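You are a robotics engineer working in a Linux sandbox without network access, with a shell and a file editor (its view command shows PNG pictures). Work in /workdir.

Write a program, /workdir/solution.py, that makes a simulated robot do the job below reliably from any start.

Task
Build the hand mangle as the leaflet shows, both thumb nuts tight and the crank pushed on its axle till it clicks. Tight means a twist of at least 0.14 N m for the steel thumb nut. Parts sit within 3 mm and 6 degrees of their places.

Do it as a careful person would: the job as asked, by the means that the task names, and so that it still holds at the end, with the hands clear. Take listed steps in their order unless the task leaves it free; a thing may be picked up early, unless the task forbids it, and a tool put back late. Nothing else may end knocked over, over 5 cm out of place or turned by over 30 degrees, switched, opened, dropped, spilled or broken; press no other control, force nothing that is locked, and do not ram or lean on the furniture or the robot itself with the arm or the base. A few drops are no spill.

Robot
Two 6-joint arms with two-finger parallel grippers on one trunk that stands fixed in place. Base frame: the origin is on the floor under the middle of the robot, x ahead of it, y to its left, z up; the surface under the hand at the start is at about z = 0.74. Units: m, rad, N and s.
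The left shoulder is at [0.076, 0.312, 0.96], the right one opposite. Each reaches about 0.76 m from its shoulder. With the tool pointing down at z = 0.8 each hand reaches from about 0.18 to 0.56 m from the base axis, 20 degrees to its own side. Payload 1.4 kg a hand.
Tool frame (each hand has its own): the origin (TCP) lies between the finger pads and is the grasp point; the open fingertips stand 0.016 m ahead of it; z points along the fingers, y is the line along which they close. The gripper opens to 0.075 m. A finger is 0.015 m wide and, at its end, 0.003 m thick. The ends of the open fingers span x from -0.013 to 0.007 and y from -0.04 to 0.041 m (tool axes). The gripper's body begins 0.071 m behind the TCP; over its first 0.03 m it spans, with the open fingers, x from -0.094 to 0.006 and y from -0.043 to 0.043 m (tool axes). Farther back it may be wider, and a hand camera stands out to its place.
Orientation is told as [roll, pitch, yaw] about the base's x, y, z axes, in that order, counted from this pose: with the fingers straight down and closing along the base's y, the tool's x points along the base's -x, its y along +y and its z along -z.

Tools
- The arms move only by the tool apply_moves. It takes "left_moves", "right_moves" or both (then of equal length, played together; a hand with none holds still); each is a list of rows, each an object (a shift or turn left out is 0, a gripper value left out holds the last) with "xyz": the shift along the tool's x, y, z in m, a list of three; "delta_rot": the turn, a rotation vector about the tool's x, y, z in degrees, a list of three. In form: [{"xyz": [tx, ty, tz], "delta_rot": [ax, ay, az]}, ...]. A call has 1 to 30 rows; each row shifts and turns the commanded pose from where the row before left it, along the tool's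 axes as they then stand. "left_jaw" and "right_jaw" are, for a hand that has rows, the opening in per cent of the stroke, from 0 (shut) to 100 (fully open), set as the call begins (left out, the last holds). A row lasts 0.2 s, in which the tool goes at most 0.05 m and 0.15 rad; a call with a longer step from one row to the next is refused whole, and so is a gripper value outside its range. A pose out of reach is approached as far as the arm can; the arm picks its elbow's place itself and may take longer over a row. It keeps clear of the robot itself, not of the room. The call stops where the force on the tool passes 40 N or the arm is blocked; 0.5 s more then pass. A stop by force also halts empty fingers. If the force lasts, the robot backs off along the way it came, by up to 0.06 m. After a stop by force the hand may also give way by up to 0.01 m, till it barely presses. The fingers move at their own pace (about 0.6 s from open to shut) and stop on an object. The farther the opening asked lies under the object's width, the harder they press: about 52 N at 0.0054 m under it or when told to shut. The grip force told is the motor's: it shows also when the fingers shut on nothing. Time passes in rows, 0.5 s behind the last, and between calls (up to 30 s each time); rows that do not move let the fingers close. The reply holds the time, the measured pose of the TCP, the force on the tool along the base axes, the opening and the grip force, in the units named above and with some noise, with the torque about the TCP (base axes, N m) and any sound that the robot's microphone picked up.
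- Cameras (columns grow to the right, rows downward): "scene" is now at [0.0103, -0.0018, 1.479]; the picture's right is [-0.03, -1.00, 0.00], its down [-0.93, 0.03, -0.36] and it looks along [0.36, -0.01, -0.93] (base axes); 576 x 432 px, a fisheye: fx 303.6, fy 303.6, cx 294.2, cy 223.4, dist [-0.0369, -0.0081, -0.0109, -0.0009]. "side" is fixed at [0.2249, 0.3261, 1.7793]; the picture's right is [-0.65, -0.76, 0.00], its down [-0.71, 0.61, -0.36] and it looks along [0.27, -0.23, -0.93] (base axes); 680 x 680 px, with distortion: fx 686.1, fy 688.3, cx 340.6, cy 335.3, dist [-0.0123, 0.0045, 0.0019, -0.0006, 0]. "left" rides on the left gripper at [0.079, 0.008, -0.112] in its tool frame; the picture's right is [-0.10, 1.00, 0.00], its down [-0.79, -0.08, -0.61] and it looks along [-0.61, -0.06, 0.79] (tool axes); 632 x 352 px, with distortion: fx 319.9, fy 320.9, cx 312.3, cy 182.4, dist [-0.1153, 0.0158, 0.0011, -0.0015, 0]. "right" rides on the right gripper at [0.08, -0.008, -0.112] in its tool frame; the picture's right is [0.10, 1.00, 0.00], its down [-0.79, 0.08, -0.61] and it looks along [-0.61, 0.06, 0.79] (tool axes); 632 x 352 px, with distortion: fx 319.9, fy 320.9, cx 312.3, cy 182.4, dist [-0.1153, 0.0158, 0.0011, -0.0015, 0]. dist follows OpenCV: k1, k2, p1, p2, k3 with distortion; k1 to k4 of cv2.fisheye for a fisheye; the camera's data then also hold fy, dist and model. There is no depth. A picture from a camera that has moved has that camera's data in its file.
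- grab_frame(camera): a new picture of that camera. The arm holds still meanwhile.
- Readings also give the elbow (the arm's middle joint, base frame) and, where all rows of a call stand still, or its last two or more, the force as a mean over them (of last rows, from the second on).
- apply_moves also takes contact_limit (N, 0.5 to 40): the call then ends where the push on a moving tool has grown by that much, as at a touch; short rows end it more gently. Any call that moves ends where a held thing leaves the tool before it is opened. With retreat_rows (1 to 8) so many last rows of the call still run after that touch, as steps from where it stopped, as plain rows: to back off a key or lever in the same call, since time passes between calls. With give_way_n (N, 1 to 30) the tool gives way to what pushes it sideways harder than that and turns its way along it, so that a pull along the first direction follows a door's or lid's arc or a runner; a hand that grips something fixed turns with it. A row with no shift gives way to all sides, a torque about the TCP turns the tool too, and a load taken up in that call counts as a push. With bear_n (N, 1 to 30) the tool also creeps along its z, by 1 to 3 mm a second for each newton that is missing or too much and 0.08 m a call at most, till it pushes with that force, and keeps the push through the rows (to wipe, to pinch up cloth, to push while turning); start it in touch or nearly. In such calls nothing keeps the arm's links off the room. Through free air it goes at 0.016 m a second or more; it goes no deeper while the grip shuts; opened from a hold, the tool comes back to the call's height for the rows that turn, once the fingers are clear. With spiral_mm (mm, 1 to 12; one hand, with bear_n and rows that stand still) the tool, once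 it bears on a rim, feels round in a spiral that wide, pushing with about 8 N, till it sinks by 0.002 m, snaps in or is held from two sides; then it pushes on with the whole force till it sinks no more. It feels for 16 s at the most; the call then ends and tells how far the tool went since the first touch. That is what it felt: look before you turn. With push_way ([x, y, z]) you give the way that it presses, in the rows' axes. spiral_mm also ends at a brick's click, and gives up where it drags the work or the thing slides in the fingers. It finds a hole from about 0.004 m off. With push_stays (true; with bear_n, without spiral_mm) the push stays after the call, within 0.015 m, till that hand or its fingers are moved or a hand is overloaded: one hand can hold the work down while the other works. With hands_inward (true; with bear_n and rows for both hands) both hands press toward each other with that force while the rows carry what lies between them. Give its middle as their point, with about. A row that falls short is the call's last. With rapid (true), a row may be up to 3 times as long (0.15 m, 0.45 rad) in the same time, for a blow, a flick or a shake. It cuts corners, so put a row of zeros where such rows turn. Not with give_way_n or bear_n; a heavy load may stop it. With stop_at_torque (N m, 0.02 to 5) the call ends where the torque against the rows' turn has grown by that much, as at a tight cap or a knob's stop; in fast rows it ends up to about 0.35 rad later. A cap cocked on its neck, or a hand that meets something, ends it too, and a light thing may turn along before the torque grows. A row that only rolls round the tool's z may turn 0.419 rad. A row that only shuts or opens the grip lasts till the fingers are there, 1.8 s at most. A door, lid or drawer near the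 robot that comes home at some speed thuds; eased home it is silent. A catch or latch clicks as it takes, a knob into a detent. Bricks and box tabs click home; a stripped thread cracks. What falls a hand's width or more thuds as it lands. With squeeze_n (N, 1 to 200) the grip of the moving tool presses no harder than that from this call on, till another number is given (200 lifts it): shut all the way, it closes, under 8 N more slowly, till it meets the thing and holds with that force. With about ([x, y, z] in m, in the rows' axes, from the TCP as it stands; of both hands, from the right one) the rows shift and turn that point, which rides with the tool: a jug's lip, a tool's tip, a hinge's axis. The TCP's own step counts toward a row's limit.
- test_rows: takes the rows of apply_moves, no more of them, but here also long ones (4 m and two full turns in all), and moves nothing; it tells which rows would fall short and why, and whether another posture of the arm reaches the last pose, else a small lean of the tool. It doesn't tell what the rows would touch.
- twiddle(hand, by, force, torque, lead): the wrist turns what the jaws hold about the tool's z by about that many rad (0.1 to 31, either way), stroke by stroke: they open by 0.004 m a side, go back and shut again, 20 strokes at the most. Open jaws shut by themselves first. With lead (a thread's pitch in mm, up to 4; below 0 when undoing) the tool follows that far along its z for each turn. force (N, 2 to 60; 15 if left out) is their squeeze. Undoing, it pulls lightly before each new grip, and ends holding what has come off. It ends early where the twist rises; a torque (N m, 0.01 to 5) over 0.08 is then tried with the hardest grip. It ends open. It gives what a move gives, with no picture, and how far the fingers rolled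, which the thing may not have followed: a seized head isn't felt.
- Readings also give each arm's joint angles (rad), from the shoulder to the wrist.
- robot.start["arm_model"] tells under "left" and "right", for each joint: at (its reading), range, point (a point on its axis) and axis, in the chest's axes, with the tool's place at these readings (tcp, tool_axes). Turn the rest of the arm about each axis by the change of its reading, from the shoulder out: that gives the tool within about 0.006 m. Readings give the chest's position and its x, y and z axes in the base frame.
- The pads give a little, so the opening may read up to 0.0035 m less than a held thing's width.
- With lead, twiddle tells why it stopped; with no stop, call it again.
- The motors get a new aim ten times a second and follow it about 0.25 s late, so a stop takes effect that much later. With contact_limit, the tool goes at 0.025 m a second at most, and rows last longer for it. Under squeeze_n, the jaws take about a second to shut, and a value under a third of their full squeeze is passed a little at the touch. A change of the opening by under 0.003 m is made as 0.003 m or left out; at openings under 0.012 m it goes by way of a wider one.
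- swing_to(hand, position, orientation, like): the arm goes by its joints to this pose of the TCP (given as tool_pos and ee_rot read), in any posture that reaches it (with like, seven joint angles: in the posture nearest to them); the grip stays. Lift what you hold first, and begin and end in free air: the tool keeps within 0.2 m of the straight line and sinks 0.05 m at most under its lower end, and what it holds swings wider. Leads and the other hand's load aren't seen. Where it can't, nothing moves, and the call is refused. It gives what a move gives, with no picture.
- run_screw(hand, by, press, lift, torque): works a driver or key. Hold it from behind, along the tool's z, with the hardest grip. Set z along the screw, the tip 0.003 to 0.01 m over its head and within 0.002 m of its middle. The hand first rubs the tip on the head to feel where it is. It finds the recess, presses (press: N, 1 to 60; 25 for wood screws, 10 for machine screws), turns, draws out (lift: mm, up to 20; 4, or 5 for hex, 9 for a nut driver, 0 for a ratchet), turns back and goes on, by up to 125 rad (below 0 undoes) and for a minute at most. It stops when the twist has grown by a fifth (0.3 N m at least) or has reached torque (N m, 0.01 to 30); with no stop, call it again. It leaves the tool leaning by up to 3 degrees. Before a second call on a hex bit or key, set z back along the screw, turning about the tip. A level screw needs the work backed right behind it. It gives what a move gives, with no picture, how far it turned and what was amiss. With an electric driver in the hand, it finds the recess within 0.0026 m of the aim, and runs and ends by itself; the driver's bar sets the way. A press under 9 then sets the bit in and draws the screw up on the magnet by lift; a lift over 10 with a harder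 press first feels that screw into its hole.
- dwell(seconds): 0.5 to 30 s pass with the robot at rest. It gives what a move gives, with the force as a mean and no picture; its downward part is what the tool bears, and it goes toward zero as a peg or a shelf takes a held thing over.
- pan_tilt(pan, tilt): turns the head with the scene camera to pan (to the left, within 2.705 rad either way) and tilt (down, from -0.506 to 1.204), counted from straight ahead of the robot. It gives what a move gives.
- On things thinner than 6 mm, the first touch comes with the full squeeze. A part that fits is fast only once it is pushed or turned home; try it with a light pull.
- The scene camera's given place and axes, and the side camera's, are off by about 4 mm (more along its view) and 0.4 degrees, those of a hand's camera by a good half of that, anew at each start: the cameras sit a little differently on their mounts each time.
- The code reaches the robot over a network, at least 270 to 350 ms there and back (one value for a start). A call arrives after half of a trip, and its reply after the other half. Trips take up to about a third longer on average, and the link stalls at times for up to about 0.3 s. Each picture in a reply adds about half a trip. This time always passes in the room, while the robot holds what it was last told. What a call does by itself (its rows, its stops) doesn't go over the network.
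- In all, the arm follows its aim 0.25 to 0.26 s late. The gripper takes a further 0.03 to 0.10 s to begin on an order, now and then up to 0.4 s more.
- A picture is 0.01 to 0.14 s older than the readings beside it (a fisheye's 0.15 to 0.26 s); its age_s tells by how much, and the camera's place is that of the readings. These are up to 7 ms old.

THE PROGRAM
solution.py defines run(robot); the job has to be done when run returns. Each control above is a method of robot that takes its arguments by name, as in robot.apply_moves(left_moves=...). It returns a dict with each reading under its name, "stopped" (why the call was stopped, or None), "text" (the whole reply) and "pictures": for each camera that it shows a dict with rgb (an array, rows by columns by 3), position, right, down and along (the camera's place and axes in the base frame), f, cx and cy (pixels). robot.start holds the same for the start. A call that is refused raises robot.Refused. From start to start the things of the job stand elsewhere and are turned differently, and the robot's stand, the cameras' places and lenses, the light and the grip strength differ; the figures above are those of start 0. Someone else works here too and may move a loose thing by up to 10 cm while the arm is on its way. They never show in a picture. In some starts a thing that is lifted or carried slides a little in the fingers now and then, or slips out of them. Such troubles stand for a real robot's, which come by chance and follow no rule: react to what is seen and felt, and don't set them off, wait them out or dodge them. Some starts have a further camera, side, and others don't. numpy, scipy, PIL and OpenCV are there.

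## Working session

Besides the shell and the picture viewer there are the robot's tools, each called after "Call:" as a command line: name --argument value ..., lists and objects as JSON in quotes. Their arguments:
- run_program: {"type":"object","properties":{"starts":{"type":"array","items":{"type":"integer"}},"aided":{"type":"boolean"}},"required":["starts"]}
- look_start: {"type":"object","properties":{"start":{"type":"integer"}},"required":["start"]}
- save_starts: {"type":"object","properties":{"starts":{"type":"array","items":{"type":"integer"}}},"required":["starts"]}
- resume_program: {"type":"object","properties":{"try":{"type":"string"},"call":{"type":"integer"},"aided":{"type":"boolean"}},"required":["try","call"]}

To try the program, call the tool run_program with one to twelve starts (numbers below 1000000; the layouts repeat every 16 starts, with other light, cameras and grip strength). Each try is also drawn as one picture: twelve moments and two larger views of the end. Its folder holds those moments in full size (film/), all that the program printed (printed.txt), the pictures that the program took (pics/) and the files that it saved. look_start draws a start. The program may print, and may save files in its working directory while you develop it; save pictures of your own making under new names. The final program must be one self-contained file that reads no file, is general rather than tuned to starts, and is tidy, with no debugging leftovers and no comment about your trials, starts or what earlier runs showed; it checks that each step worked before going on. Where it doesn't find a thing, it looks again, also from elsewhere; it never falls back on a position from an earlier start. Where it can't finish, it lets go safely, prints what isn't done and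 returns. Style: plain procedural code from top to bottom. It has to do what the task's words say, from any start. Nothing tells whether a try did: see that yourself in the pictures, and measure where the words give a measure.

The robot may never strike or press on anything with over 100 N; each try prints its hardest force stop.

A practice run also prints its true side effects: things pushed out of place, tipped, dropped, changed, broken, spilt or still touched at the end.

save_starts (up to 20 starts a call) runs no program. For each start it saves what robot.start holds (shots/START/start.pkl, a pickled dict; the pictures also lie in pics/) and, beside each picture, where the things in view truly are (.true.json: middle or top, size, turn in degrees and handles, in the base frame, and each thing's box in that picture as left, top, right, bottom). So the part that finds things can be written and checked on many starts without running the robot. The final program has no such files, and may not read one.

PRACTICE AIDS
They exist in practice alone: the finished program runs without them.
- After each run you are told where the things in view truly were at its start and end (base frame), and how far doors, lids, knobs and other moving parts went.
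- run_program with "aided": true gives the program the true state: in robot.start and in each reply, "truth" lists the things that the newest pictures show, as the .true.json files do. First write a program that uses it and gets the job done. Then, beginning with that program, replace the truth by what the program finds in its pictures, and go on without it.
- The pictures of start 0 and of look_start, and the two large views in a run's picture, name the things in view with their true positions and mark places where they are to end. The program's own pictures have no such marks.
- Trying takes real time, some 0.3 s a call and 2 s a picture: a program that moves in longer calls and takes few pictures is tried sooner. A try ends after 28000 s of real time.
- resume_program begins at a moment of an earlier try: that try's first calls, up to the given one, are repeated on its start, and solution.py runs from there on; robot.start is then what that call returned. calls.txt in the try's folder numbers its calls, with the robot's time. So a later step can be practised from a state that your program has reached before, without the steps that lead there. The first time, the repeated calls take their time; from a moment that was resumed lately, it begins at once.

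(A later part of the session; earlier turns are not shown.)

```bash
cd /workdir && cat src/c_belief.py src/d_seeing.py
```

```text
# ---------------------------------------------------------------- what is known: one Kalman filter
# Its state holds where the robot stands, how each arm and camera differs from its readings, and where each
# thing lies. A thing's pose is given on the board or, while it is held, in the tool.

KINDS = dict(base='base', pan='pan', frame_1='frame', frame_2='frame', lower_bearing_1='lower_bearing',
             lower_bearing_2='lower_bearing', lower_roller='lower_roller', upper_roller='upper_roller',
             upper_bearing_1='upper_bearing', upper_bearing_2='upper_bearing', buffer_1='buffer', buffer_2='buffer',
             bar='bar', nut_1='nut', nut_2='nut', apron='apron', crank='crank')
ARM_TERMS = dict(zero=([0] * 6, [15, 25, 25, 45, 45, 45]), flex=([0, -12, -5, -35, -80, 0], [1, 15, 15, 30, 60, 40]),
                 play=([-2, -1, 0, 0, -1, -.5], [1.5] * 6), mount=([0] * 6, [9, 5, 5, 6, 12, 2]),
                 eye=([0] * 6, [2.5, 2.5, 2.5, 4, 4, 4]), drift=([0] * 6, [.8, .8, .8, 2.5, 2.5, 2.5]))
SLOT = {key: np.arange(6) + 6 * i for i, key in
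        enumerate(['stand', 'head', *itertools.product(SIDE, ARM_TERMS), *KINDS])}
SAG = np.array([2, 2, -4, 12, 1, 8]) * 1e-3
DRAG = np.array([7, 20, 13, 10, 10, 10]) * 1e-3
WEIGHT_AT = np.array([-40, 0, -100]) * MM
world = {}
things = {}
arms = {}


def begin(start):
    """Sets up the filter from the first readings."""
    n = 6 * len(SLOT)
    world.update(X=np.zeros(n), P=np.eye(n) * 1e-6, stand=at(-550, 0, -751), table=at())
    things.clear()
    for hand in SIDE:
        tool = read_tool(start, hand)
        q = inverse(hand, tool)[0]
        arms[hand] = dict(q=q, aim=q, seen_at=q, opening=start[hand + '_opening'], lag=np.array([SAG + DRAG, SAG - DRAG]),
                          sighted=False, adrift=False, eye=inv(tool) @ read_camera(start['pictures'][hand]))
        for term, (mean, spread) in ARM_TERMS.items():
            forget((hand, term), np.array(spread) * 1e-3)
            world['X'][SLOT[hand, term]] = np.array(mean) * 1e-3


def read_tool(reply, hand):
    return pose(Rotation.from_euler('xyz', reply[hand + '_ee_rot']).as_matrix(), reply[hand + '_tool_pos']) @ DOWN


def read_camera(picture):
    u, _, v = np.linalg.svd(np.array([picture['right'], picture['down'], picture['along']], float).T)
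    return pose(u @ v, picture['position'])


def spread(mm, mrad):
    return np.r_[np.ones(3) * mm, np.ones(3) * mrad] * 1e-3


def forget(key, sigma):
    i = SLOT[key]
    world['X'][i] = world['P'][i] = world['P'][:, i] = 0
    world['P'][i, i] = np.square(sigma)


def loosen(key, sigma):
    world['P'][SLOT[key], SLOT[key]] += np.square(sigma)


def put(name, T, sigma, hand=None, **notes):
    """Takes a thing to be at T; sigma is along the axes of the board, or of the hand that holds it."""
    things[name] = dict(things.get(name, dict(seated=False)), T=T, hand=hand, **notes)
    forget(name, sigma)
    R = adjoint(pose(T[:3, :3].T))
    block = np.ix_(SLOT[name], SLOT[name])
    world['P'][block] = R @ world['P'][block] @ R.T


def stand(X=None):
    """The robot's base frame on the board."""
    return twist((world['X'] if X is None else X)[..., SLOT['stand']]) @ world['stand']


def arm_frame(hand, X):
    shoulder = at(60, 300 * SIDE[hand], 960)
    return stand(X) @ shoulder @ twist(X[..., SLOT[hand, 'mount']]) @ inv(shoulder)


def joint_error(hand, q, lag, X):
    lever = jacobian(hand, q, WEIGHT_AT)[..., 2, :]
    return X[..., SLOT[hand, 'zero']] + X[..., SLOT[hand, 'flex']] * lever + X[..., SLOT[hand, 'play']] * np.tanh(lag / .003)


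def tool(hand, q=None, X=None):
    """Where the tool truly is when the joints read q."""
    X, arm = world['X'] if X is None else X, arms[hand]
    q = arm['q'] if q is None else q
    true = q + joint_error(hand, q, arm['aim'] - arm['q'], X)
    return arm_frame(hand, X) @ forward(hand, true) @ twist(X[..., SLOT[hand, 'drift']])


def joints(hand, T, exact=True):
    """The joint readings that bring the tool to T, and the room left to the joints' limits."""
    X, arm = world['X'], arms[hand]
    true, room = inverse(hand, inv(arm_frame(hand, X)) @ T @ inv(twist(X[SLOT[hand, 'drift']])))
    q = true - joint_error(hand, arm['q'], arm['aim'] - arm['q'], X)
    if exact:
        q = true - joint_error(hand, q, arm['aim'] - arm['q'], X)
    return q, np.minimum(np.minimum(q - Q_LOW, Q_HIGH - q).min(-1), room + .05)


def own_pose(name, X=None):
    return things[name]['T'] @ twist((world['X'] if X is None else X)[SLOT[name]])


def where(name):
    hand = things[name]['hand']
    return tool(hand) @ own_pose(name) if hand else own_pose(name)


def held(hand):
    return next((name for name, thing in things.items() if thing['hand'] == hand), None)


def shape_of(name):
    return SHAPES[KINDS[name]]


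def middle(name):
    return move(where(name), shape_of(name)['mid'])


# ---------------------------------------------------------------- fitting shapes to a picture's edges

FINGER_NAMES = ('finger_1', 'finger_2')


def project(pic, P):
    """Points in the camera's frame to pixels."""
    z = np.maximum(P[..., 2], 1e-3)
    x, y, d = P[..., 0] / z, P[..., 1] / z, pic['dist']
    r2 = x * x + y * y
    if pic['model'] == 'fisheye':
        r = np.sqrt(r2) + 1e-9
        t = np.arctan(r)
        s = t * np.polyval([d[3], d[2], d[1], d[0], 1], t * t) / r
        u, v = x * s, y * s
    else:
        r2 = np.minimum(r2, 2.5)
        s = 1 + r2 * (d[0] + r2 * (d[1] + r2 * d[4]))
        u, v = x * s + 2 * d[2] * x * y + d[3] * (r2 + 2 * x * x), y * s + d[2] * (r2 + 2 * y * y) + 2 * d[3] * x * y
    return np.stack([pic['f'] * u + pic['cx'], pic['fy'] * v + pic['cy']], -1)


def in_picture(pic, P, border=3):
    uv, size = project(pic, P), np.array(pic['rgb'].shape[1::-1])
    return (P[..., 2] > .02) & ((uv > border) & (uv < size - 1 - border)).all(-1)


def sample(image, uv):
    flat = uv.reshape(-1, 2).astype(np.float32)
    padded = np.vstack([flat, np.zeros((1000 - len(flat) % 1000, 2), np.float32)]).reshape(-1, 1000, 2)
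    values = cv2.remap(image, padded, None, cv2.INTER_LINEAR, borderMode=cv2.BORDER_REPLICATE)
    return values.reshape(padded.size // 2, -1)[:len(flat)].reshape(*uv.shape[:-1], *image.shape[2:])


def camera(pic, X=None):
    X, hand = world['X'] if X is None else X, pic['hand']
    if hand:
        return tool(hand, X=X) @ arms[hand]['eye'] @ twist(X[..., SLOT[hand, 'eye']])
    return stand(X) @ pic['read'] @ twist(X[..., SLOT['head']])


def bodies(pic, X=None):
    """All that a picture may show: name -> (shape, pose in the camera's frame)."""
    X, hand = world['X'] if X is None else X, pic['hand']
    view = inv(camera(pic, X))
    out = {'board': (SHAPES['board'], view)}
    if hand:
        grip = inv(arms[hand]['eye'] @ twist(X[SLOT[hand, 'eye']]))
        out['palm'] = (PALM, grip)
        out.update({name: (FINGERS[s], grip @ shift(EY * s * pic['opening'] / 2)) for name, s in zip(FINGER_NAMES, BOTH)})
    for name, thing in things.items():
        if thing['hand'] in (None, hand):
            out[name] = (shape_of(name), (grip if thing['hand'] else view) @ own_pose(name, X))
    return out


def hidden(P, posed):
    """Which points (camera's frame) lie behind one of the posed shapes."""
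    distance = np.linalg.norm(P, axis=1)
    rays, out = P / distance[:, None], np.zeros(len(P), bool)
    for body, M in posed:
        for c in body['pieces']:
            mid = move(M, c['mid'])
            near = np.flatnonzero(~out & (mid @ mid - (rays @ mid) ** 2 < c['radius'] ** 2))
            if len(near):
                normals = c['planes'][:, :3] @ M[:3, :3].T
                slope = rays[near] @ normals.T
                t = (normals @ M[:3, 3] - c['planes'][:, 3] - 8e-5) / np.where(np.abs(slope) < 1e-9, 1e-9, slope)
                enter, leave = np.where(slope < 0, t, 0).max(1), np.where(slope >= 0, t, 9).min(1)
                out[near[enter < np.minimum(leave, distance[near])]] = True
    return out


def facing_edges(body, eye):
    """The edge points that face an eye (shape's frame)."""
    E = body['edges']
    ray = unit(eye - E[:, :3])
    a, b = (ray * E[:, 6:9]).sum(1), (ray * E[:, 9:12]).sum(1)
    low, high = np.minimum(a, b), np.maximum(a, b)
    return np.flatnonzero(np.choose(E[:, 13].astype(int), [(high > 0) & ((low < 0) | (low > .08)), low > 0, a > .2, a * b < 0]))


def visible_edges(pic, posed, names):
    found = {}
    for name in names:
        body, M = posed[name]
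        i = facing_edges(body, inv(M)[:3, 3])
        C = move(M, body['edges'][i, :3])
        inside = in_picture(pic, C)
        found[name] = i[inside], C[inside]
    covered = hidden(np.vstack([C for i, C in found.values()]), posed.values())
    parts = np.split(covered, np.cumsum([len(i) for i, C in found.values()]))
    return {name: i[~part] for (name, (i, C)), part in zip(found.items(), parts) if (~part).sum() > 5}


def edge_geometry(pic, body, M, i):
    """For edge points: pixel, normal in the picture, how a twist of the shape moves them along it, and weight."""
    E = body['edges'][i]
    C = move(M, E[:, :3])
    uv = project(pic, C)
    D = np.stack([project(pic, C + 1e-5 * M[:3, k]) - uv for k in range(3)], 2) / 1e-5
    tangent = np.einsum('nij,nj->ni', D, E[:, 3:6])
    normal = unit(tangent)[:, ::-1] * [1, -1]
    g = np.einsum('ni,nij->nj', normal, D)
    return uv, normal, np.c_[g, np.cross(E[:, :3], g)], E[:, 12] * np.minimum(np.linalg.norm(tangent, axis=1) * E[:, 14] / 3, 1)


def find_edges(pic, uv, normal, reach):
    """The offset along the normal to the likeliest edge within reach pixels, and how sure it is."""
    s = np.arange(-reach - 1.5, reach + 1.6, .5)
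    across = np.array([-1.2, 0, 1.2])[:, None] * (normal[:, ::-1] * [1, -1])[:, None, None]
    line = sample(pic['image'], uv[:, None, None] + s[:, None, None] * normal[:, None, None] + across).mean(2)
    step = np.linalg.norm(line[:, 3:] - line[:, :-3], axis=2)
    contrast = step / np.sqrt((line[:, 3:] + line[:, :-3]).mean(2) / 2 + 20)
    s = (s[3:] + s[:-3]) / 2
    peak = (step[:, 1:-1] >= step[:, :-2]) & (step[:, 1:-1] > step[:, 2:])
    score = peak * np.sqrt(contrast[:, 1:-1]) * np.exp(-(s[1:-1] / reach) ** 2)
    rows, k = np.arange(len(uv)), score.argmax(1) + 1
    sure = np.clip((contrast[rows, k] - .35) / 1.5, 0, 1) * peak.any(1)
    # an edge's true place shows in the light itself, not in the picture's gamma-coded values
    light = (line + 8) ** 2
    step = np.linalg.norm(light[:, 3:] - light[:, :-3], axis=2)
    near = (k[:, None] + [-1, 0, 1]).clip(1, len(s) - 2)
    k = near[rows, step[rows[:, None], near].argmax(1)]
    a, b, c = step[rows, k - 1], step[rows, k], step[rows, k + 1]
    return s[k] + (.25 * (a - c) / np.minimum(a - 2 * b + c, -1e-6)).clip(-.5, .5), sure


def edge_terms(pic, body, M, i, reach):
    uv, normal, J, weight = edge_geometry(pic, body, M, i)
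    return (J, *find_edges(pic, uv, normal, reach), weight)


def edge_evidence(terms, x, reach):
    """Robust normal equations of edge terms at the twist x, and the share of the edges that is matched."""
    J, offset, sure, weight = terms
    miss = offset - J @ x
    w = sure * weight / (1 + (miss * 4 / reach) ** 2) ** 2 / (reach / 2) ** 2
    return J.T @ (J * w[:, None]), J.T @ (w * offset), weight @ ((sure > .12) * np.exp(-(miss / .8) ** 2)) / weight.sum()


def fit_one(pic, body, M, sigma, others, reaches=(4, 3, 2, 1.5)):
    """Fits one shape from the guess M, which has the covariance sigma in its own frame."""
    guess, prior, match = M, np.linalg.inv(sigma), 0
    for k, reach in enumerate(reaches):
        if k % 2 == 0:
            seen = visible_edges(pic, {**others, 'it': (body, M)}, ['it'])
        if not seen:
            return M, 0
        terms, x, off = edge_terms(pic, body, M, seen['it'], reach), np.zeros(6), untwist(inv(guess) @ M)
        for _ in range(3):
            H, b, match = edge_evidence(terms, x, reach)
            x = np.linalg.solve(H + prior, b - prior @ off)
        M = M @ twist(x)
    return M, match


def camera_slopes(pic, X):
    """How the camera's own twist depends on the state: on the board, and on the hand."""
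    hand = pic['hand']
    used = np.concatenate([SLOT['stand']] + ([SLOT[hand, term] for term in ARM_TERMS] if hand else [SLOT['head']]))
    on_board, on_hand = np.zeros((2, 6, len(X)))
    on_board[:, used] = untwist(inv(camera(pic, X)) @ camera(pic, X + np.eye(len(X))[used] * 1e-6)).T / 1e-6
    if hand:
        on_hand[:, SLOT[hand, 'eye']] = np.eye(6)
    return on_board, on_hand


def fit_all(pic, X, names, reaches):
    """One iterated update of the filter, begun at X. Returns state, information and (match, amount) per thing."""
    prior = np.linalg.inv(world['P'])
    on_board, on_hand = camera_slopes(pic, X)
    H, matches = prior, {}
    for k, reach in enumerate(reaches):
        posed, blocks = bodies(pic, X), {}
        if k % 2 == 0:
            seen = visible_edges(pic, posed, names)
        for name, i in seen.items():
            body, M = posed[name]
            carried = name in FINGER_NAMES or name in things and things[name]['hand']
            A = -adjoint(inv(M)) @ (on_hand if carried else on_board)
            if name in things:
                A[:, SLOT[name]] += np.eye(6)
            # no shape is exact, so no picture pins it down better than this
            slack = .3 if name in FINGER_NAMES else .15
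            blocks[name] = edge_terms(pic, body, M, i, reach), A, np.diag(spread(slack, slack / body['radius']) ** 2)
        dx = np.zeros(len(X))
        for _ in range(3):
            H, g = prior.copy(), prior @ (world['X'] - X)
            for name, (terms, A, noise) in blocks.items():
                h, b, match = edge_evidence(terms, A @ dx, reach)
                soften = np.linalg.inv(np.eye(6) + h @ noise)
                H += A.T @ soften @ h @ A
                g += A.T @ soften @ b
                matches[name] = match, terms[3].sum()
            dx = np.linalg.solve(H, g)
        X = X + dx
    return X, H, matches


def edge_maps(pic):
    """For eight directions: how near each pixel is to an edge that runs that way."""
    if 'maps' not in pic:
        smooth = cv2.GaussianBlur(pic['image'], (0, 0), .8)
        gx, gy = cv2.Sobel(smooth, -1, 1, 0) / 5.3, cv2.Sobel(smooth, -1, 0, 1) / 5.3
        xx, xy, yy = (gx * gx).sum(2), (gx * gy).sum(2), (gy * gy).sum(2)
        strength = np.clip((np.sqrt((xx + yy) / (smooth.mean(2) + 20)) - .3) / 1.2, 0, 1)
        angle = .5 * np.arctan2(2 * xy, xx - yy)
        pic['maps'] = np.stack([strength * np.cos(angle - k * np.pi / 8) ** 8 for k in range(8)]).astype(np.float32)
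    return pic['maps']


def widened(pic, size):
    """The edge maps made size pixels lenient, with clutter counting against them and an empty border."""
    if ('wide', size) not in pic:
        wide = np.stack([cv2.GaussianBlur(cv2.dilate(m, np.ones((size, size))), (0, 0), size * .3) for m in edge_maps(pic)])
        pic['wide', size] = np.pad(wide - .7 * wide.mean(0), ((0, 0), (1, 1), (1, 1)))
    return pic['wide', size]


def support(maps, bins, uv):
    u, v = np.moveaxis((uv + 1.5).astype(np.int32), -1, 0)
    return maps[bins, v.clip(0, maps.shape[1] - 1), u.clip(0, maps.shape[2] - 1)].mean(-1)


def direction_bins(normal):
    return np.round(np.arctan2(normal[..., 1], normal[..., 0]) / np.pi * 8).astype(int) % 8


def peaks(score, places, apart, count):
    """The indices of the best scores whose places lie apart."""
    score, best = score.astype(float), []
    while len(best) < count and score.max() > -np.inf:
        best.append(score.argmax())
        score[(np.abs(places - places[best[-1]]) <= apart).all(1)] = -np.inf
    return best


def likely_views(pic, names, doubt, count):
    """Twists of the camera, drawn from its doubt and bred toward those under which the shapes' edges are found."""
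    posed = bodies(pic)
    seen = visible_edges(pic, posed, names)
    if not seen:
        return np.zeros((1, 6))
    rows = []
    for name, i in seen.items():
        body, M = posed[name]
        uv, normal, J, weight = edge_geometry(pic, body, M, i)
        rows.append(np.c_[move(M, body['edges'][i, :3]), J @ adjoint(inv(M)), direction_bins(normal), weight])
    rows = np.vstack(rows)
    rows = rows[np.searchsorted(np.cumsum(rows[:, 10]), np.linspace(0, rows[:, 10].sum(), 252)[1:-1])]
    C, J, bins = rows[:, :3], rows[:, 3:9], rows[:, 9].astype(int)
    rng, firmness = np.random.default_rng(0), np.linalg.inv(doubt)
    trials = rng.normal(size=(count, 6)) @ np.linalg.cholesky(doubt).T * 1.2
    for width in (11, 9, 7, 5, 5, 3):
        maps = widened(pic, width)
        score = np.concatenate([support(maps, bins, project(pic, move(batch, C)))
                                for batch in np.array_split(inv(twist(trials)), len(trials) // 300 + 1)])
        score -= .002 * (trials @ firmness * trials).sum(1)
        best = trials[peaks(score, trials @ np.linalg.cholesky(J.T @ J / len(J) + 1e-3 * firmness), width / 5, 25)]
        step = np.linalg.cholesky(np.linalg.inv(J.T @ J / len(J) / (width / 4) ** 2 + 2 * firmness))
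        trials = np.vstack([best, np.repeat(best, 40, 0) + rng.normal(size=(40 * len(best), 6)) @ step.T])
    return best[:4]


def agreement(matches, names):
    """How well, and on how many edges, the named shapes agree with a picture."""
    rows = [matches[name] for name in names if name in matches]
    amount = sum(n for m, n in rows)
    return sum(m * n for m, n in rows) / (amount + 10), amount


def update(pic, names, guides, search=0):
    """Fits the filter to a picture. With search, it first tries so many views for the shapes named as guides.
    Returns the state, its covariance, the matches and the guides' agreement."""
    starts, reaches, P = [world['X']], (5, 4, 3, 2, 1.5, 1.5), world['P']
    if search:
        A = camera_slopes(pic, world['X'])[guides == FINGER_NAMES]
        doubt = A @ P @ A.T + np.diag(spread(.1, .1) ** 2)
        starts = world['X'] + likely_views(pic, guides, doubt, search) @ np.linalg.solve(doubt, A @ P)
    X, H, matches = max((fit_all(pic, X, names, reaches) for X in starts), key=lambda fit: agreement(fit[2], guides))
    wrong = [name for name, (match, amount) in matches.items() if match < .25 and name in things and name != 'base']
    if wrong:
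        X, H, rest = fit_all(pic, X, [name for name in names if name not in wrong], (2, 1.5))
        matches.update(rest)
    P = np.linalg.inv(H)
    return X, (P + P.T) / 2, matches, agreement(matches, [name for name in guides if name not in wrong])


def take_picture(robot, name):
    pic = dict(robot.grab_frame(camera=name)['pictures'][name], hand=name if name in SIDE else None, ignore=[])
    pic.update(image=pic['rgb'].astype(np.float32), read=read_camera(pic), matches={})
    if pic['hand']:
        arm = arms[name]
        pic.update(opening=arm['opening'])
        # the arm's unexplained error fades into a new one as the arm moves
        kept, i = np.exp(-np.linalg.norm(arm['q'] - arm['seen_at']) / .6 - .03), SLOT[name, 'drift']
        world['X'][i] *= kept
        world['P'][i] *= kept
        world['P'][:, i] *= kept
        loosen((name, 'drift'), np.array(ARM_TERMS['drift'][1]) * 1e-3 * np.sqrt(1 - kept ** 2))
        arm['seen_at'] = arm['q']
    loosen('stand', np.array([.1, .1, 0, 0, 0, .3]) * 1e-3)
    return pic


def digest(pic, search=0):
    """Learns from a picture, searching more widely if it does not show what was expected."""
    hand = pic['hand']
    if hand and not arms[hand]['sighted']:
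        X, P, matches, (match, amount) = update(pic, FINGER_NAMES, FINGER_NAMES, 1500)
        if match > .5:
            world.update(X=X, P=P)
            arms[hand]['sighted'] = True
    names = ['board'] + [name for name in bodies(pic) if name in things and name not in pic['ignore']]
    guides = ['board'] + [name for name in names[1:] if not things[name]['hand']]
    A = camera_slopes(pic, world['X'])[0]
    unsure = np.diag(A @ world['P'] @ A.T)[3:].max() > .008 ** 2
    X, P, matches, (match, amount) = update(pic, names, guides, search or 4000 * unsure)
    if match < .5 and amount > 80 and hand:
        calm = world['P'].copy()
        loosen('stand', np.array([12, 12, 0, 0, 0, 25]) * 1e-3)
        loosen((hand, 'zero'), spread(8, 15))
        wider = update(pic, names, guides, 4000)
        if wider[3][0] > match + .1:
            X, P, matches, (match, amount) = wider
        world['P'] = calm
    pic.update(matches=matches, match=match, sound=match > .35)
    if pic['sound'] or amount <= 80:
        world.update(X=X, P=P)
    return pic


def look(robot, name):
    return digest(take_picture(robot, name))
```

```bash
cd /workdir && cat src/e_moving.py src/g_start.py
```

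```text
# ---------------------------------------------------------------- keeping clear

ROOM = shape([box((-280, 900), (-900, 900), (-60, TABLE_Z), 'wood'),
              hull([(x + z * .25, y, z) for x in (135, 300) for y in (-290, 330) for z in (-11, 320)], 'white'),
              box((-280, 400), (-900, -500), (-11, 45), 'white')], step=900)
TRUNK = shape([box((-200, 155), (-375, 375), (820, 890), 'black'), box((-200, 70), (-80, 80), (0, 1600), 'black')] +
              [box((0, 125), (245 * s, 355 * s), (890, 1010), 'black') for s in BOTH], step=900)


def balls(points, radius):
    points = np.reshape(points, (-1, 3))
    return np.c_[points, np.full(len(points), radius * MM)]


BODY_BALLS = np.vstack([
    balls(grid(np.linspace(-84, -3, 6), np.linspace(-35, 35, 6), [-77]) * MM, 12),
    balls(grid([-72, -44, -16], [-22, 0, 22], [-98]) * MM, 24), balls(grid([-44], [0], [-125]) * MM, 38),
    balls(grid([-44], [0], [-165, -220]) * MM, 54), balls(grid(np.arange(0, 70, 16), [0], [-122]) * MM, 17),
    balls(grid([82], [0], [-120]) * MM, 25)])
FINGER_BALLS = {s: np.vstack([balls(skin(FINGERS[s]['pieces'][:1], 4.5), 0), balls(skin(FINGERS[s]['pieces'][1:], 11), 1)])
                for s in BOTH}
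SKIN = {kind: skin(SHAPES[kind]['pieces'], max(5, SHAPES[kind]['radius'] / MM / 10)) for kind in set(KINDS.values())}


def finger_balls(opening):
    return np.vstack([FINGER_BALLS[s] + [0, s * opening / 2, 0, 0] for s in BOTH])


def hand_balls(opening):
    return np.vstack([BODY_BALLS, finger_balls(opening)])


def laden_balls(hand):
    name, B = held(hand), hand_balls(arms[hand]['opening'])
    return np.vstack([B, balls(move(own_pose(name), SKIN[KINDS[name]]), 0)]) if name else B


def obstacles(*but):
    posed = dict(room=(ROOM, world['table']), trunk=(TRUNK, stand()), board=(SHAPES['board'], at()))
    posed.update({name: (shape_of(name), own_pose(name)) for name, thing in things.items() if not thing['hand']})
    return [item for name, item in posed.items() if name not in but]


def clearance(T, B, posed, far=.03):
    """For each pose T: the gap between the balls B, carried by it, and the posed shapes (at most far)."""
    P = np.ascontiguousarray(move(np.reshape(T, (-1, 4, 4)), B[:, :3]).reshape(-1, 3).T, np.float32)
    radius = np.tile(B[:, 3], len(P.T) // len(B)).astype(np.float32)
    gap = np.full(len(radius), far)

    def near(i, V):
        low, high = V.min(0) - far, V.max(0) + far
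        for k in (2, 1, 0):
            i = i[np.abs(P[k, i] - (low[k] + high[k]) / 2) < (high[k] - low[k]) / 2 + radius[i]]
        return i

    everywhere = np.arange(len(radius))
    for body, M in posed:
        some = near(everywhere, move(M, body['V']))
        for c in body['pieces'] if len(some) else ():
            i = near(some, move(M, c['V']))
            gap[i] = np.minimum(gap[i], outside([c], move(inv(M), P[:, i].T)) - radius[i])
    return gap.reshape(np.shape(T)[:-2] + (len(B),)).min(-1)


# ---------------------------------------------------------------- moving the arms
# The joints are soft and have friction, so each trails its command by a lag that depends on the way it last moved.

WIND_UP = np.array([8, 20, 20, 14, 10, 10]) * 1e-3


class Stopped(Exception):
    """A move ended early."""


def note(reply):
    for hand, arm in arms.items():
        arm.update(q=inverse(hand, read_tool(reply, hand))[0], opening=reply[hand + '_opening'])
    return reply


def strides(hand, path):
    T = forward(hand, path)
    return untwist(inv(T[:-1]) @ T[1:])


def lengths(steps, shift_per_row, turn_per_row):
    return np.maximum(np.linalg.norm(steps[:, :3], axis=1) / shift_per_row, np.linalg.norm(steps[:, 3:], axis=1) / turn_per_row)


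def between(path, s):
    return np.array([np.interp(s, np.arange(len(path)), column) for column in np.transpose(path)]).T


def play(robot, aims, **options):
    """Commands joint angles, a row at a time; aims holds a path for each hand that moves."""
    paths = {hand: np.vstack([arms[hand]['aim'], np.clip(path, Q_LOW + .005, Q_HIGH - .005)]) for hand, path in aims.items()}
    cuts = np.max([lengths(strides(hand, path), .045, .14) for hand, path in paths.items()], axis=0).astype(int) + 1
    s = np.r_[0, np.cumsum(np.repeat(1 / cuts, cuts))]
    for first in range(0, len(s) - 1, 30):
        rows = {}
        for hand, path in paths.items():
            part = between(path, s[first:first + 31])
            rows[hand + '_moves'] = [dict(xyz=x[:3].tolist(), delta_rot=(x[3:] / DEG).tolist()) for x in strides(hand, part)]
            arms[hand]['aim'] = part[-1]
        reply = note(robot.apply_moves(**rows, **options))
        if reply['stopped']:
            for hand in aims:
                lose_aim(hand)
            raise Stopped(reply['stopped'])
    return reply


def lose_aim(hand):
    arms[hand].update(aim=arms[hand]['q'] - arms[hand]['lag'].mean(0), adrift=True)


def regain_aim(robot, hand):
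    """After a call that moved the command by itself, sets it anew. The hand has to be in free air."""
    arm = arms[hand]
    if arm['adrift']:
        T = forward(hand, arm['aim'])
        note(robot.swing_to(hand=hand, position=T[:3, 3].tolist(), like=np.insert(arm['aim'], 2, 0).tolist(),
                            orientation=Rotation.from_matrix((T @ DOWN)[:3, :3]).as_euler('xyz').tolist()))
        arm['adrift'] = False


def paced(hand, corners, speed=.03):
    """Rows along straight lines in the joints, with a gentle start and end; speed is in m a row."""
    dense = between(corners, np.linspace(0, len(corners) - 1, 20 * len(corners) - 19))
    s = np.r_[0, np.cumsum(lengths(strides(hand, dense), speed, speed * 4.2) + 1e-9)]
    count = int(s[-1]) + 2
    pace = np.cumsum(np.minimum(np.minimum(np.arange(count), np.arange(count)[::-1]) + 1, 2))
    return between(dense, np.interp(pace / pace[-1] * s[-1], s, np.arange(len(dense))))


def ahead_of(hand, path):
    """The commands under which the readings follow the path; also each joint's last way and how far it went so."""
    arm = arms[hand]
    way = (arm['q'] - arm['aim'] < arm['lag'].mean(0)).astype(int)
    turned_at, extreme, aims = arm['q'].copy(), arm['q'].copy(), []
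    for q in path:
        onward = (q - extreme) * (2 * way - 1)
        turning = onward < -1e-3
        way = np.where(turning, 1 - way, way)
        turned_at, extreme = np.where(turning, extreme, turned_at), np.where(turning | (onward > 0), q, extreme)
        aims.append(q - arm['lag'][way, np.arange(6)])
    return np.array(aims), way, np.abs(extreme - turned_at)


def glide(robot, hand, path, free=True, **options):
    """Leads the readings along the path. From a move in free air it learns the joints' lag."""
    arm = arms[hand]
    aims, way, run = ahead_of(hand, path)
    play(robot, {hand: np.vstack([aims, aims[-1]])}, **options)
    if free:
        j = np.flatnonzero(run > .7 * WIND_UP)
        usual = np.array([SAG + DRAG, SAG - DRAG])[way[j], j]
        arm['lag'][way[j], j] = np.clip((arm['q'] - arm['aim'])[j], usual - .02, usual + .02)


def line(hand, start, end, step):
    """The joints' rows for a straight move of the tool."""
    x = untwist(inv(start) @ end)
    count = int(lengths(x[None], step, step * 6)[0]) + 1
    return joints(hand, start @ twist(np.outer(np.arange(1, count + 1) / count, x)))[0]


def run_up(hand, T, way, run):
    """A path that ends with a straight run to T along the way, and in which every joint arrives with its known lag."""
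    start = shift(-way * run) @ T
    first, second, last = joints(hand, np.array([shift(-way * .009) @ start, start, T]))[0]
    sense = np.where(last >= first, 1, -1)
    wound = second - sense * np.maximum(np.abs(second - first), WIND_UP - np.abs(last - second))
    return np.vstack([paced(hand, [arms[hand]['q'], wound], .012), between([wound, second], [.33, .67, 1]),
                      line(hand, start, T, max(.003, run / 6))])


def raised(q, angle):
    """The arm lifted at the shoulder, the tool still pointing about the same way."""
    return np.clip(q + np.multiply.outer(angle, [0, -1, 0, 1, 0, 0]), Q_LOW + .05, Q_HIGH - .05)


def route(hand, goal):
    """Corners of the cheapest clear way in the joints from here to the goal."""
    q, lifts = arms[hand]['q'], np.array([0, .08, .17, .28, .42, .6])
    ways = [np.array([q, raised(q, a), raised(goal, b), goal]) for a, b in grid(lifts, lifts) if abs(a - b) < .45]
    s = np.r_[.5, np.linspace(1, 2, 5 + int(np.abs(goal - q).max() * 14)), 2.5]
    T = tool(hand, np.array([between(way, np.r_[0, s, 3]) for way in ways]))
    B = laden_balls(hand)
    gaps = clearance(T, np.vstack([B[:len(BODY_BALLS)], B[len(BODY_BALLS)::2]]), obstacles())
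    steps = np.linalg.norm(np.diff(T[..., :3, 3], axis=1), axis=2) + .1 * np.linalg.norm(np.diff(T[..., :3, 0], axis=1), axis=2)
    tight = np.maximum(.028 - (gaps[:, 1:] + gaps[:, :-1]) / 2, 0) / .01
    worse = np.maximum(np.minimum(gaps[:, [0, -1]].min(1), .01) - gaps.min(1), 0) / .01
    return ways[np.argmin((steps * (1 + 2 * tight ** 2)).sum(1) + worse)]


def park_pose(hand):
    return inverse(hand, at(300, 520 * SIDE[hand], 1010) @ turn(EZ, .6 * SIDE[hand]) @ turn(EY, -.3) @ DOWN)[0]


def travel(robot, hand, goal, **options):
    """Takes a hand to the joint angles goal, the other one having made way."""
    other = OTHER[hand]
    if np.abs(arms[other]['q'] - park_pose(other)).max() > .2:
        glide(robot, other, paced(other, route(other, park_pose(other))))
    regain_aim(robot, hand)
    glide(robot, hand, paced(hand, route(hand, goal)), **options)


def jaws(robot, hand, opening, rows=2, **options):
    arm = arms[hand]
    return play(robot, {hand: [arm['aim']] * rows}, **{hand + '_jaw': float(np.clip(opening / .075, 0, 1) * 100)}, **options)


def relax(hand):
    """The command under which the arm stays where it is without pressing on anything."""
    return arms[hand]['q'] - arms[hand]['lag'].mean(0)


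# ---------------------------------------------------------------- looking from somewhere

def view_pose(hand, target, distance, bearing, elevation):
    """Tool poses whose camera has the target in the part of the picture that the fingers leave free."""
    sight = turn(EZ, bearing) @ turn(EY, elevation) @ pose(np.array([[0, 0, 1], [1, 0, 0], [0, 1, 0]]))
    return shift(target) @ sight @ shift(np.multiply.outer(-distance, EZ)) @ turn(EX, -15 * DEG) @ inv(arms[hand]['eye'])


def view(robot, target, distance=.25, hands=tuple(SIDE), askew=0):
    """Looks at a point from a good place; askew (rad) asks for a view more from one side."""
    best = []
    for hand in hands:
        toward = target - move(stand(), [.06, .3 * SIDE[hand], .96])
        d, aside, elevation = grid(distance * np.array([.85, 1, 1.2]), np.arange(-60, 61, 20) * DEG, np.arange(30, 71, 10) * DEG).T
        T = view_pose(hand, target, d, np.arctan2(toward[1], toward[0]) + aside, elevation)
        q, room = joints(hand, T, False)
        eyes = (T @ arms[hand]['eye'])[:, :3, 3]
        rays = target + unit(eyes - target)[:, None] * np.arange(.05, .2, .01)[:, None]
        score = (np.minimum(room, .15) * 30 + clearance(T, laden_balls(hand), obstacles()) * 300 +
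                 clearance(shift(rays), balls(np.zeros(3), 0), obstacles(), .012).min(1) * 80 -
                 (aside - askew) ** 2 - 3 * (elevation - 55 * DEG) ** 2 - 8 * (d / distance - 1) ** 2 -
                 2 * np.linalg.norm(toward[:2]) - .1 * np.abs(q - arms[hand]['q']).sum(1))
        best.append((score.max(), hand, q[score.argmax()]))
    score, hand, q = max(best, key=lambda option: option[0])
    travel(robot, hand, q, **({} if held(hand) else {hand + '_jaw': 100}))
    return look(robot, hand)


# ---------------------------------------------------------------- finding the kit

JIG_PLACES = dict(
    frame_1=at(FRAME_JIGS[0], 195) @ turn(EZ, np.pi / 2), frame_2=at(FRAME_JIGS[1], 195) @ turn(EZ, np.pi / 2),
    lower_roller=at(-65, ROLLER_JIGS[0], 17) @ turn(EZ, -np.pi / 2), upper_roller=at(-65, ROLLER_JIGS[1], 17) @ turn(EZ, -np.pi / 2),
    bar=at(*BAR_JIG, 8))
ON_FLAT = np.array([1, 1, .1, .1, .1, 1])


def find_board(robot):
    """Finds the board with the head camera."""
    for tilt in (1.1, .95, 1.2):
        note(robot.pan_tilt(pan=0, tilt=tilt))
        note(robot.dwell(seconds=.5))
        pic = take_picture(robot, 'scene')
        forget('head', spread(4, 8))
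        forget('stand', np.array([60, 80, 4, .1, .1, 100]) * 1e-3)
        put('base', at(), spread(.01, .01))
        for name, T in JIG_PLACES.items():
            put(name, T, spread(1, 15) * ON_FLAT)
        if digest(pic, 20000)['sound']:
            return True
    return False
```

```bash
cd /workdir && cat dev/harness.py dev/x_survey.py dev/logs.py dev/draw.py dev/fake.py dev/t_a.py dev/t_b.py dev/tools_truth.py; ls runs runs/007* | head -60
```

```text
# ================= dev harness (never in the final program)
import pickle, copy, time as _time, os, json, traceback
np.set_printoptions(precision=1, suppress=True, linewidth=200)
DEV = dict(calls=0, time=0, log=None, truth=None)


def _state():
    return dict(world=world, things=things, arms=arms)


def record(kind, **data):
    if DEV['log'] is None:
        DEV['log'] = open('log.pkl', 'wb')
    pickle.dump(dict(kind=kind, call=DEV['calls'], time=DEV['time'], **data), DEV['log'])
    DEV['log'].flush()


class Spy:
    def __init__(self, robot):
        self.robot, self.start, self.Refused = robot, robot.start, robot.Refused
        record('start', reply=robot.start)

    def __getattr__(self, name):
        def call(**k):
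            r = getattr(self.robot, name)(**k)
            DEV['calls'] += 1
            DEV['time'] = r.get('time', DEV['time'])
            DEV['truth'] = r.get('truth', DEV['truth'])
            if name == 'grab_frame':
                record('picture', reply=r, state=_state(), camera=k['camera'])
            else:
                record('move', name=name, reply=r, aims={h: a['aim'] for h, a in arms.items()},
                       options={a: b for a, b in k.items() if not a.endswith('_moves')},
                       rows={a: b for a, b in k.items() if a.endswith('_moves')})
            if r.get('stopped'):
                say('STOPPED', name, r['stopped'])
            return r
        return call


def say(*a):
    print(f"[{DEV['calls']} {DEV['time']:.0f}s]", *a, file=open("say.txt", "a"))


def run(robot):
    robot = Spy(robot)
    begin(robot.start)
    play(robot, {h: between([arms[h]['q'], raised(arms[h]['q'], .1), park_pose(h)], np.r_[.5, np.linspace(1, 2, 14), 2, 2]) for h in SIDE})
    say(find_board(robot), untwist(inv(stand())) * 1e3)
    for hand, x, y, d in (('left', -60, 120, .3), ('left', -60, 290, .27), ('left', -200, 270, .24), ('left', -185, 70, .24),
                          ('right', -60, -130, .3), ('right', -185, -110, .24), ('right', -180, -320, .24), ('right', 10, -310, .29)):
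        pic = view(robot, np.array([x, y, 0]) * MM, d, [hand])
        say(hand, x, y, '%.2f %d' % fixed_match(pic['matches']), arms[hand]['sighted'], (arms[hand]['q'] - arms[hand]['aim']) * 1e3)
    say(untwist(inv(stand())) * 1e3)
    for hand, x, y in (('right', -245, -200), ('left', -245, 150)):
        pic = view(robot, np.array([x, y, 0]) * MM, .18, [hand], -.7 * SIDE[hand])
        say(hand, x, y, '%.2f %d' % fixed_match(pic['matches']))
    arms[hand]['adrift'] = True
    q = arms[hand]['q'].copy()
    regain_aim(robot, hand)
    say('resync', (arms[hand]['q'] - q) * 1e3)
    record('end', state=_state())
import pickle,glob,numpy as np,copy
import sol
def read(run,start):
    out=[]
    with open(glob.glob(f'/workdir/runs/{int(run):03d}_start{start}*/log.pkl')[0],'rb') as f:
        while True:
            try: out.append(pickle.load(f))
            except (EOFError,pickle.UnpicklingError): return out
def restore(state):
    for k,v in copy.deepcopy(state).items():
        d=getattr(sol,k);d.clear();d.update(v)
class Tape:
    """hands recorded pictures to take_picture"""
    def __init__(s,rec=None): s.rec=rec
    def grab_frame(s,camera): return s.rec['reply']
    def pan_tilt(s,**k): return s.last
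    def dwell(s,**k): return s.last
def replay(L):
    """re-runs the belief over a survey log; yields each hand picture before it is digested"""
    sol.begin(L[0]['reply']);tape=Tape()
    for rec in L[1:]:
        if rec['kind']=='move':
            sol.note(rec['reply']);tape.last=rec['reply']
            for h,a in rec['aims'].items(): sol.arms[h]['aim']=a
        elif rec['kind']=='picture':
            tape.rec=rec
            if rec['camera']=='scene': sol.find_board(tape)
            else: yield sol.take_picture(tape,rec['camera'])
NAMES={'drip pan':'pan','side frame':'frame','lower bearing':'lower_bearing','upper bearing':'upper_bearing','rubber buffer':'buffer','lower roller':'lower_roller','upper roller':'upper_roller','pressure bar':'bar','feed apron':'apron','steel thumb nut':'nut','mangle crank':'crank'}
def layout(s):
    """true middles on the board at the start: (kind, middle, yaw, tilt), and the board origin"""
    import json
    out=[]
    for f in glob.glob(f'/workdir/shots/{s%16}/pics/*.true.json'):
        for t in json.load(open(f))['things']:
            if t['name'] in NAMES and not any(o['centre']==t['centre'] for o in out): out.append(t)
    o=np.array([t['centre'] for t in out if t['name']=='pressure bar'][0])+[.19,.01,-.015]
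    return [(NAMES[t['name']],np.array(t['centre'])-o,t['yaw'],t['tilt']) for t in out],o
import cv2, numpy as np
import sol
def overlay(pic, z=2, names=None, extra=None, box=None):
    a=cv2.resize(pic['rgb'][...,::-1],None,fx=z,fy=z,interpolation=cv2.INTER_CUBIC)
    posed=sol.bodies(pic)
    if extra: posed.update(extra)
    seen=sol.visible_edges(pic,posed,names or [n for n in posed if n!='palm'])
    for n,i in seen.items():
        uv=sol.project(pic,sol.move(posed[n][1],posed[n][0]['edges'][i,:3]))
        col=(0,255,255) if extra and n in extra else (255,255,0)
        for u,v in ((uv+.5)*z-.5).round().astype(int): a[v:v+1+(z>2),u:u+1+(z>2)]=col
    if box is not None: a=a[max(0,int(box[1]*z)):int(box[3]*z),max(0,int(box[0]*z)):int(box[2]*z)]
    return np.ascontiguousarray(a[::-1,::-1] if pic['hand'] else a)
def sheet(ims,n,out='/workdir/v/a.png'):
    h=max(i.shape[0] for i in ims);w=max(i.shape[1] for i in ims)
    ims=[cv2.copyMakeBorder(i,0,h-i.shape[0],0,w-i.shape[1],cv2.BORDER_CONSTANT) for i in ims]
    while len(ims)%n: ims.append(np.zeros_like(ims[0]))
    cv2.imwrite(out,np.vstack([np.hstack(ims[i:i+n]) for i in range(0,len(ims),n)]))
def label(a,t):
    cv2.putText(a,t,(3,13),cv2.FONT_HERSHEY_SIMPLEX,.45,(0,0,0),3);cv2.putText(a,t,(3,13),cv2.FONT_HERSHEY_SIMPLEX,.45,(255,255,255),1);return a
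"""kinematic stand-in for the robot: rows move a commanded pose, no pictures"""
import pickle,numpy as np,sol
from scipy.spatial.transform import Rotation
class Fake:
    class Refused(Exception): pass
    def __init__(s,start):
        s.start=pickle.load(open(f'/workdir/shots/{start}/start.pkl','rb'));s.T={h:sol.read_tool(s.start,h) for h in sol.SIDE};s.o={h:.075 for h in sol.SIDE};s.t=0
    def reply(s):
        r=dict(stopped=None,time=s.t)
        for h,T in s.T.items():
            r[h+'_tool_pos']=T[:3,3];r[h+'_ee_rot']=Rotation.from_matrix((T@sol.DOWN)[:3,:3]).as_euler('xyz');r[h+'_opening']=s.o[h]
        return r
    def apply_moves(s,**k):
        for h in sol.SIDE:
            for row in k.get(h+'_moves',[]):
                x=np.r_[row['xyz'],np.radians(row['delta_rot'])];assert np.linalg.norm(x[:3])<=.05 and np.linalg.norm(x[3:])<=.15,x
                s.T[h]=s.T[h]@sol.twist(x)
            if h+'_jaw' in k: s.o[h]=k[h+'_jaw']*.00075
        s.t+=.85+.2*max(len(k.get(h+'_moves',[])) for h in sol.SIDE);return s.reply()
    def pan_tilt(s,**k): return s.reply()
    def dwell(s,**k): return s.reply()
    def grab_frame(s,camera): return s.start
import sys,time;sys.path.insert(0,'/workdir/dev')
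t=time.time()
from sol import *
import sol,fake
print('import',time.time()-t,len(BODY_BALLS),len(FINGER_BALLS[1]),{k:len(v) for k,v in SKIN.items()})
np.set_printoptions(precision=1,suppress=True,linewidth=160)
for s in range(16):
    robot=fake.Fake(s);begin(robot.start);t=time.time()
    print(s,find_board(robot),untwist(inv(stand()))*1e3,'%.1f'%(time.time()-t))
sol.look=lambda r,h:None
play(robot, {h: between([arms[h]['q'], raised(arms[h]['q'], .1), park_pose(h)], np.r_[.5, np.linspace(1, 2, 14), 2, 2]) for h in SIDE})
for hand, x, y, d in (('left', -60, 120, .3), ('left', -60, 290, .27), ('left', -200, 270, .24), ('left', -185, 70, .24),
                          ('right', -60, -130, .3), ('right', -185, -110, .24), ('right', -180, -320, .24), ('right', 10, -310, .29)):
    t=time.time();view(robot, np.array([x, y, 0]) * MM, d, [hand]);C=tool(hand)@arms[hand]['eye']
    print(hand,x,y,'%.2f'%(time.time()-t),robot.t,C[:3,3]*1e3,C[:3,2]*10,arms[hand]['q'],clearance(tool(hand),laden_balls(hand),obstacles())*1e3)
import sys,time;sys.path.insert(0,'/workdir/dev')
from sol import *
import logs,draw
np.set_printoptions(precision=1,suppress=True,linewidth=200)
ims=[]
show=[tuple(map(int,a.split(':'))) for a in sys.argv[1:]]
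for s in sorted({s for s,k in show}) or (1,2,3,4,5,6,8,9,10,11):
    out=[];t=time.time()
    for k,pic in enumerate(logs.replay(logs.read(7,s))):
        digest(pic);out.append('%.2f%s'%(pic['match'],' ' if arms[pic['hand']]['sighted'] else '*'))
        if (s,k) in show: ims.append(draw.overlay(pic))
    print(s,' '.join(out),'%.1fs'%(time.time()-t),untwist(inv(stand()))[[0,1,2,5]]*1e3,*[np.r_[world['X'][SLOT[h,'zero']][3:],world['X'][SLOT[h,'eye']][:3]]*1e3 for h in SIDE])
if ims: draw.sheet(ims,1)
import json,glob,pickle,numpy as np
def truth(s):
    out=[]
    for f in glob.glob(f'shots/{s}/pics/*.true.json'):
        for t in json.load(open(f))['things']:
            if not any(o['name']==t['name'] and o['centre']==t['centre'] for o in out): out.append(t)
    return sorted(out,key=lambda t:(t['name'],t['centre'][1]))
if __name__=='__main__':
  for s in range(16):
    d=pickle.load(open(f'shots/{s}/start.pkl','rb'))
    print('START',s,d['left_tool_pos'],d['right_tool_pos'],d['chest position'],d['head pan, tilt'],list(d['pictures']))
    print('  '+'; '.join(f"{t['name'].replace('steel thumb ','').replace('rubber ','').replace('mangle ','')} {t['centre']} y{t['yaw']:.0f}"+(f" t{t['tilt']}" if t['tilt'] else '') for t in truth(s)))
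runs:
002_start0
003_start0
004_start0
005_start0
005_start3
005_start5
006_start0
006_start3
006_start5
007_start1
007_start10
007_start11
007_start2
007_start3
007_start4
007_start5
007_start6
007_start8
007_start9

runs/007_start1:
calls.txt
film
film.png
log.pkl
pics
printed.txt
solution.py

runs/007_start10:
calls.txt
film
film.png
log.pkl
pics
printed.txt
solution.py

runs/007_start11:
calls.txt
film
film.png
log.pkl
pics
printed.txt
solution.py

runs/007_start2:
calls.txt
film
film.png
log.pkl
pics
printed.txt
solution.py

runs/007_start3:
calls.txt
film
```

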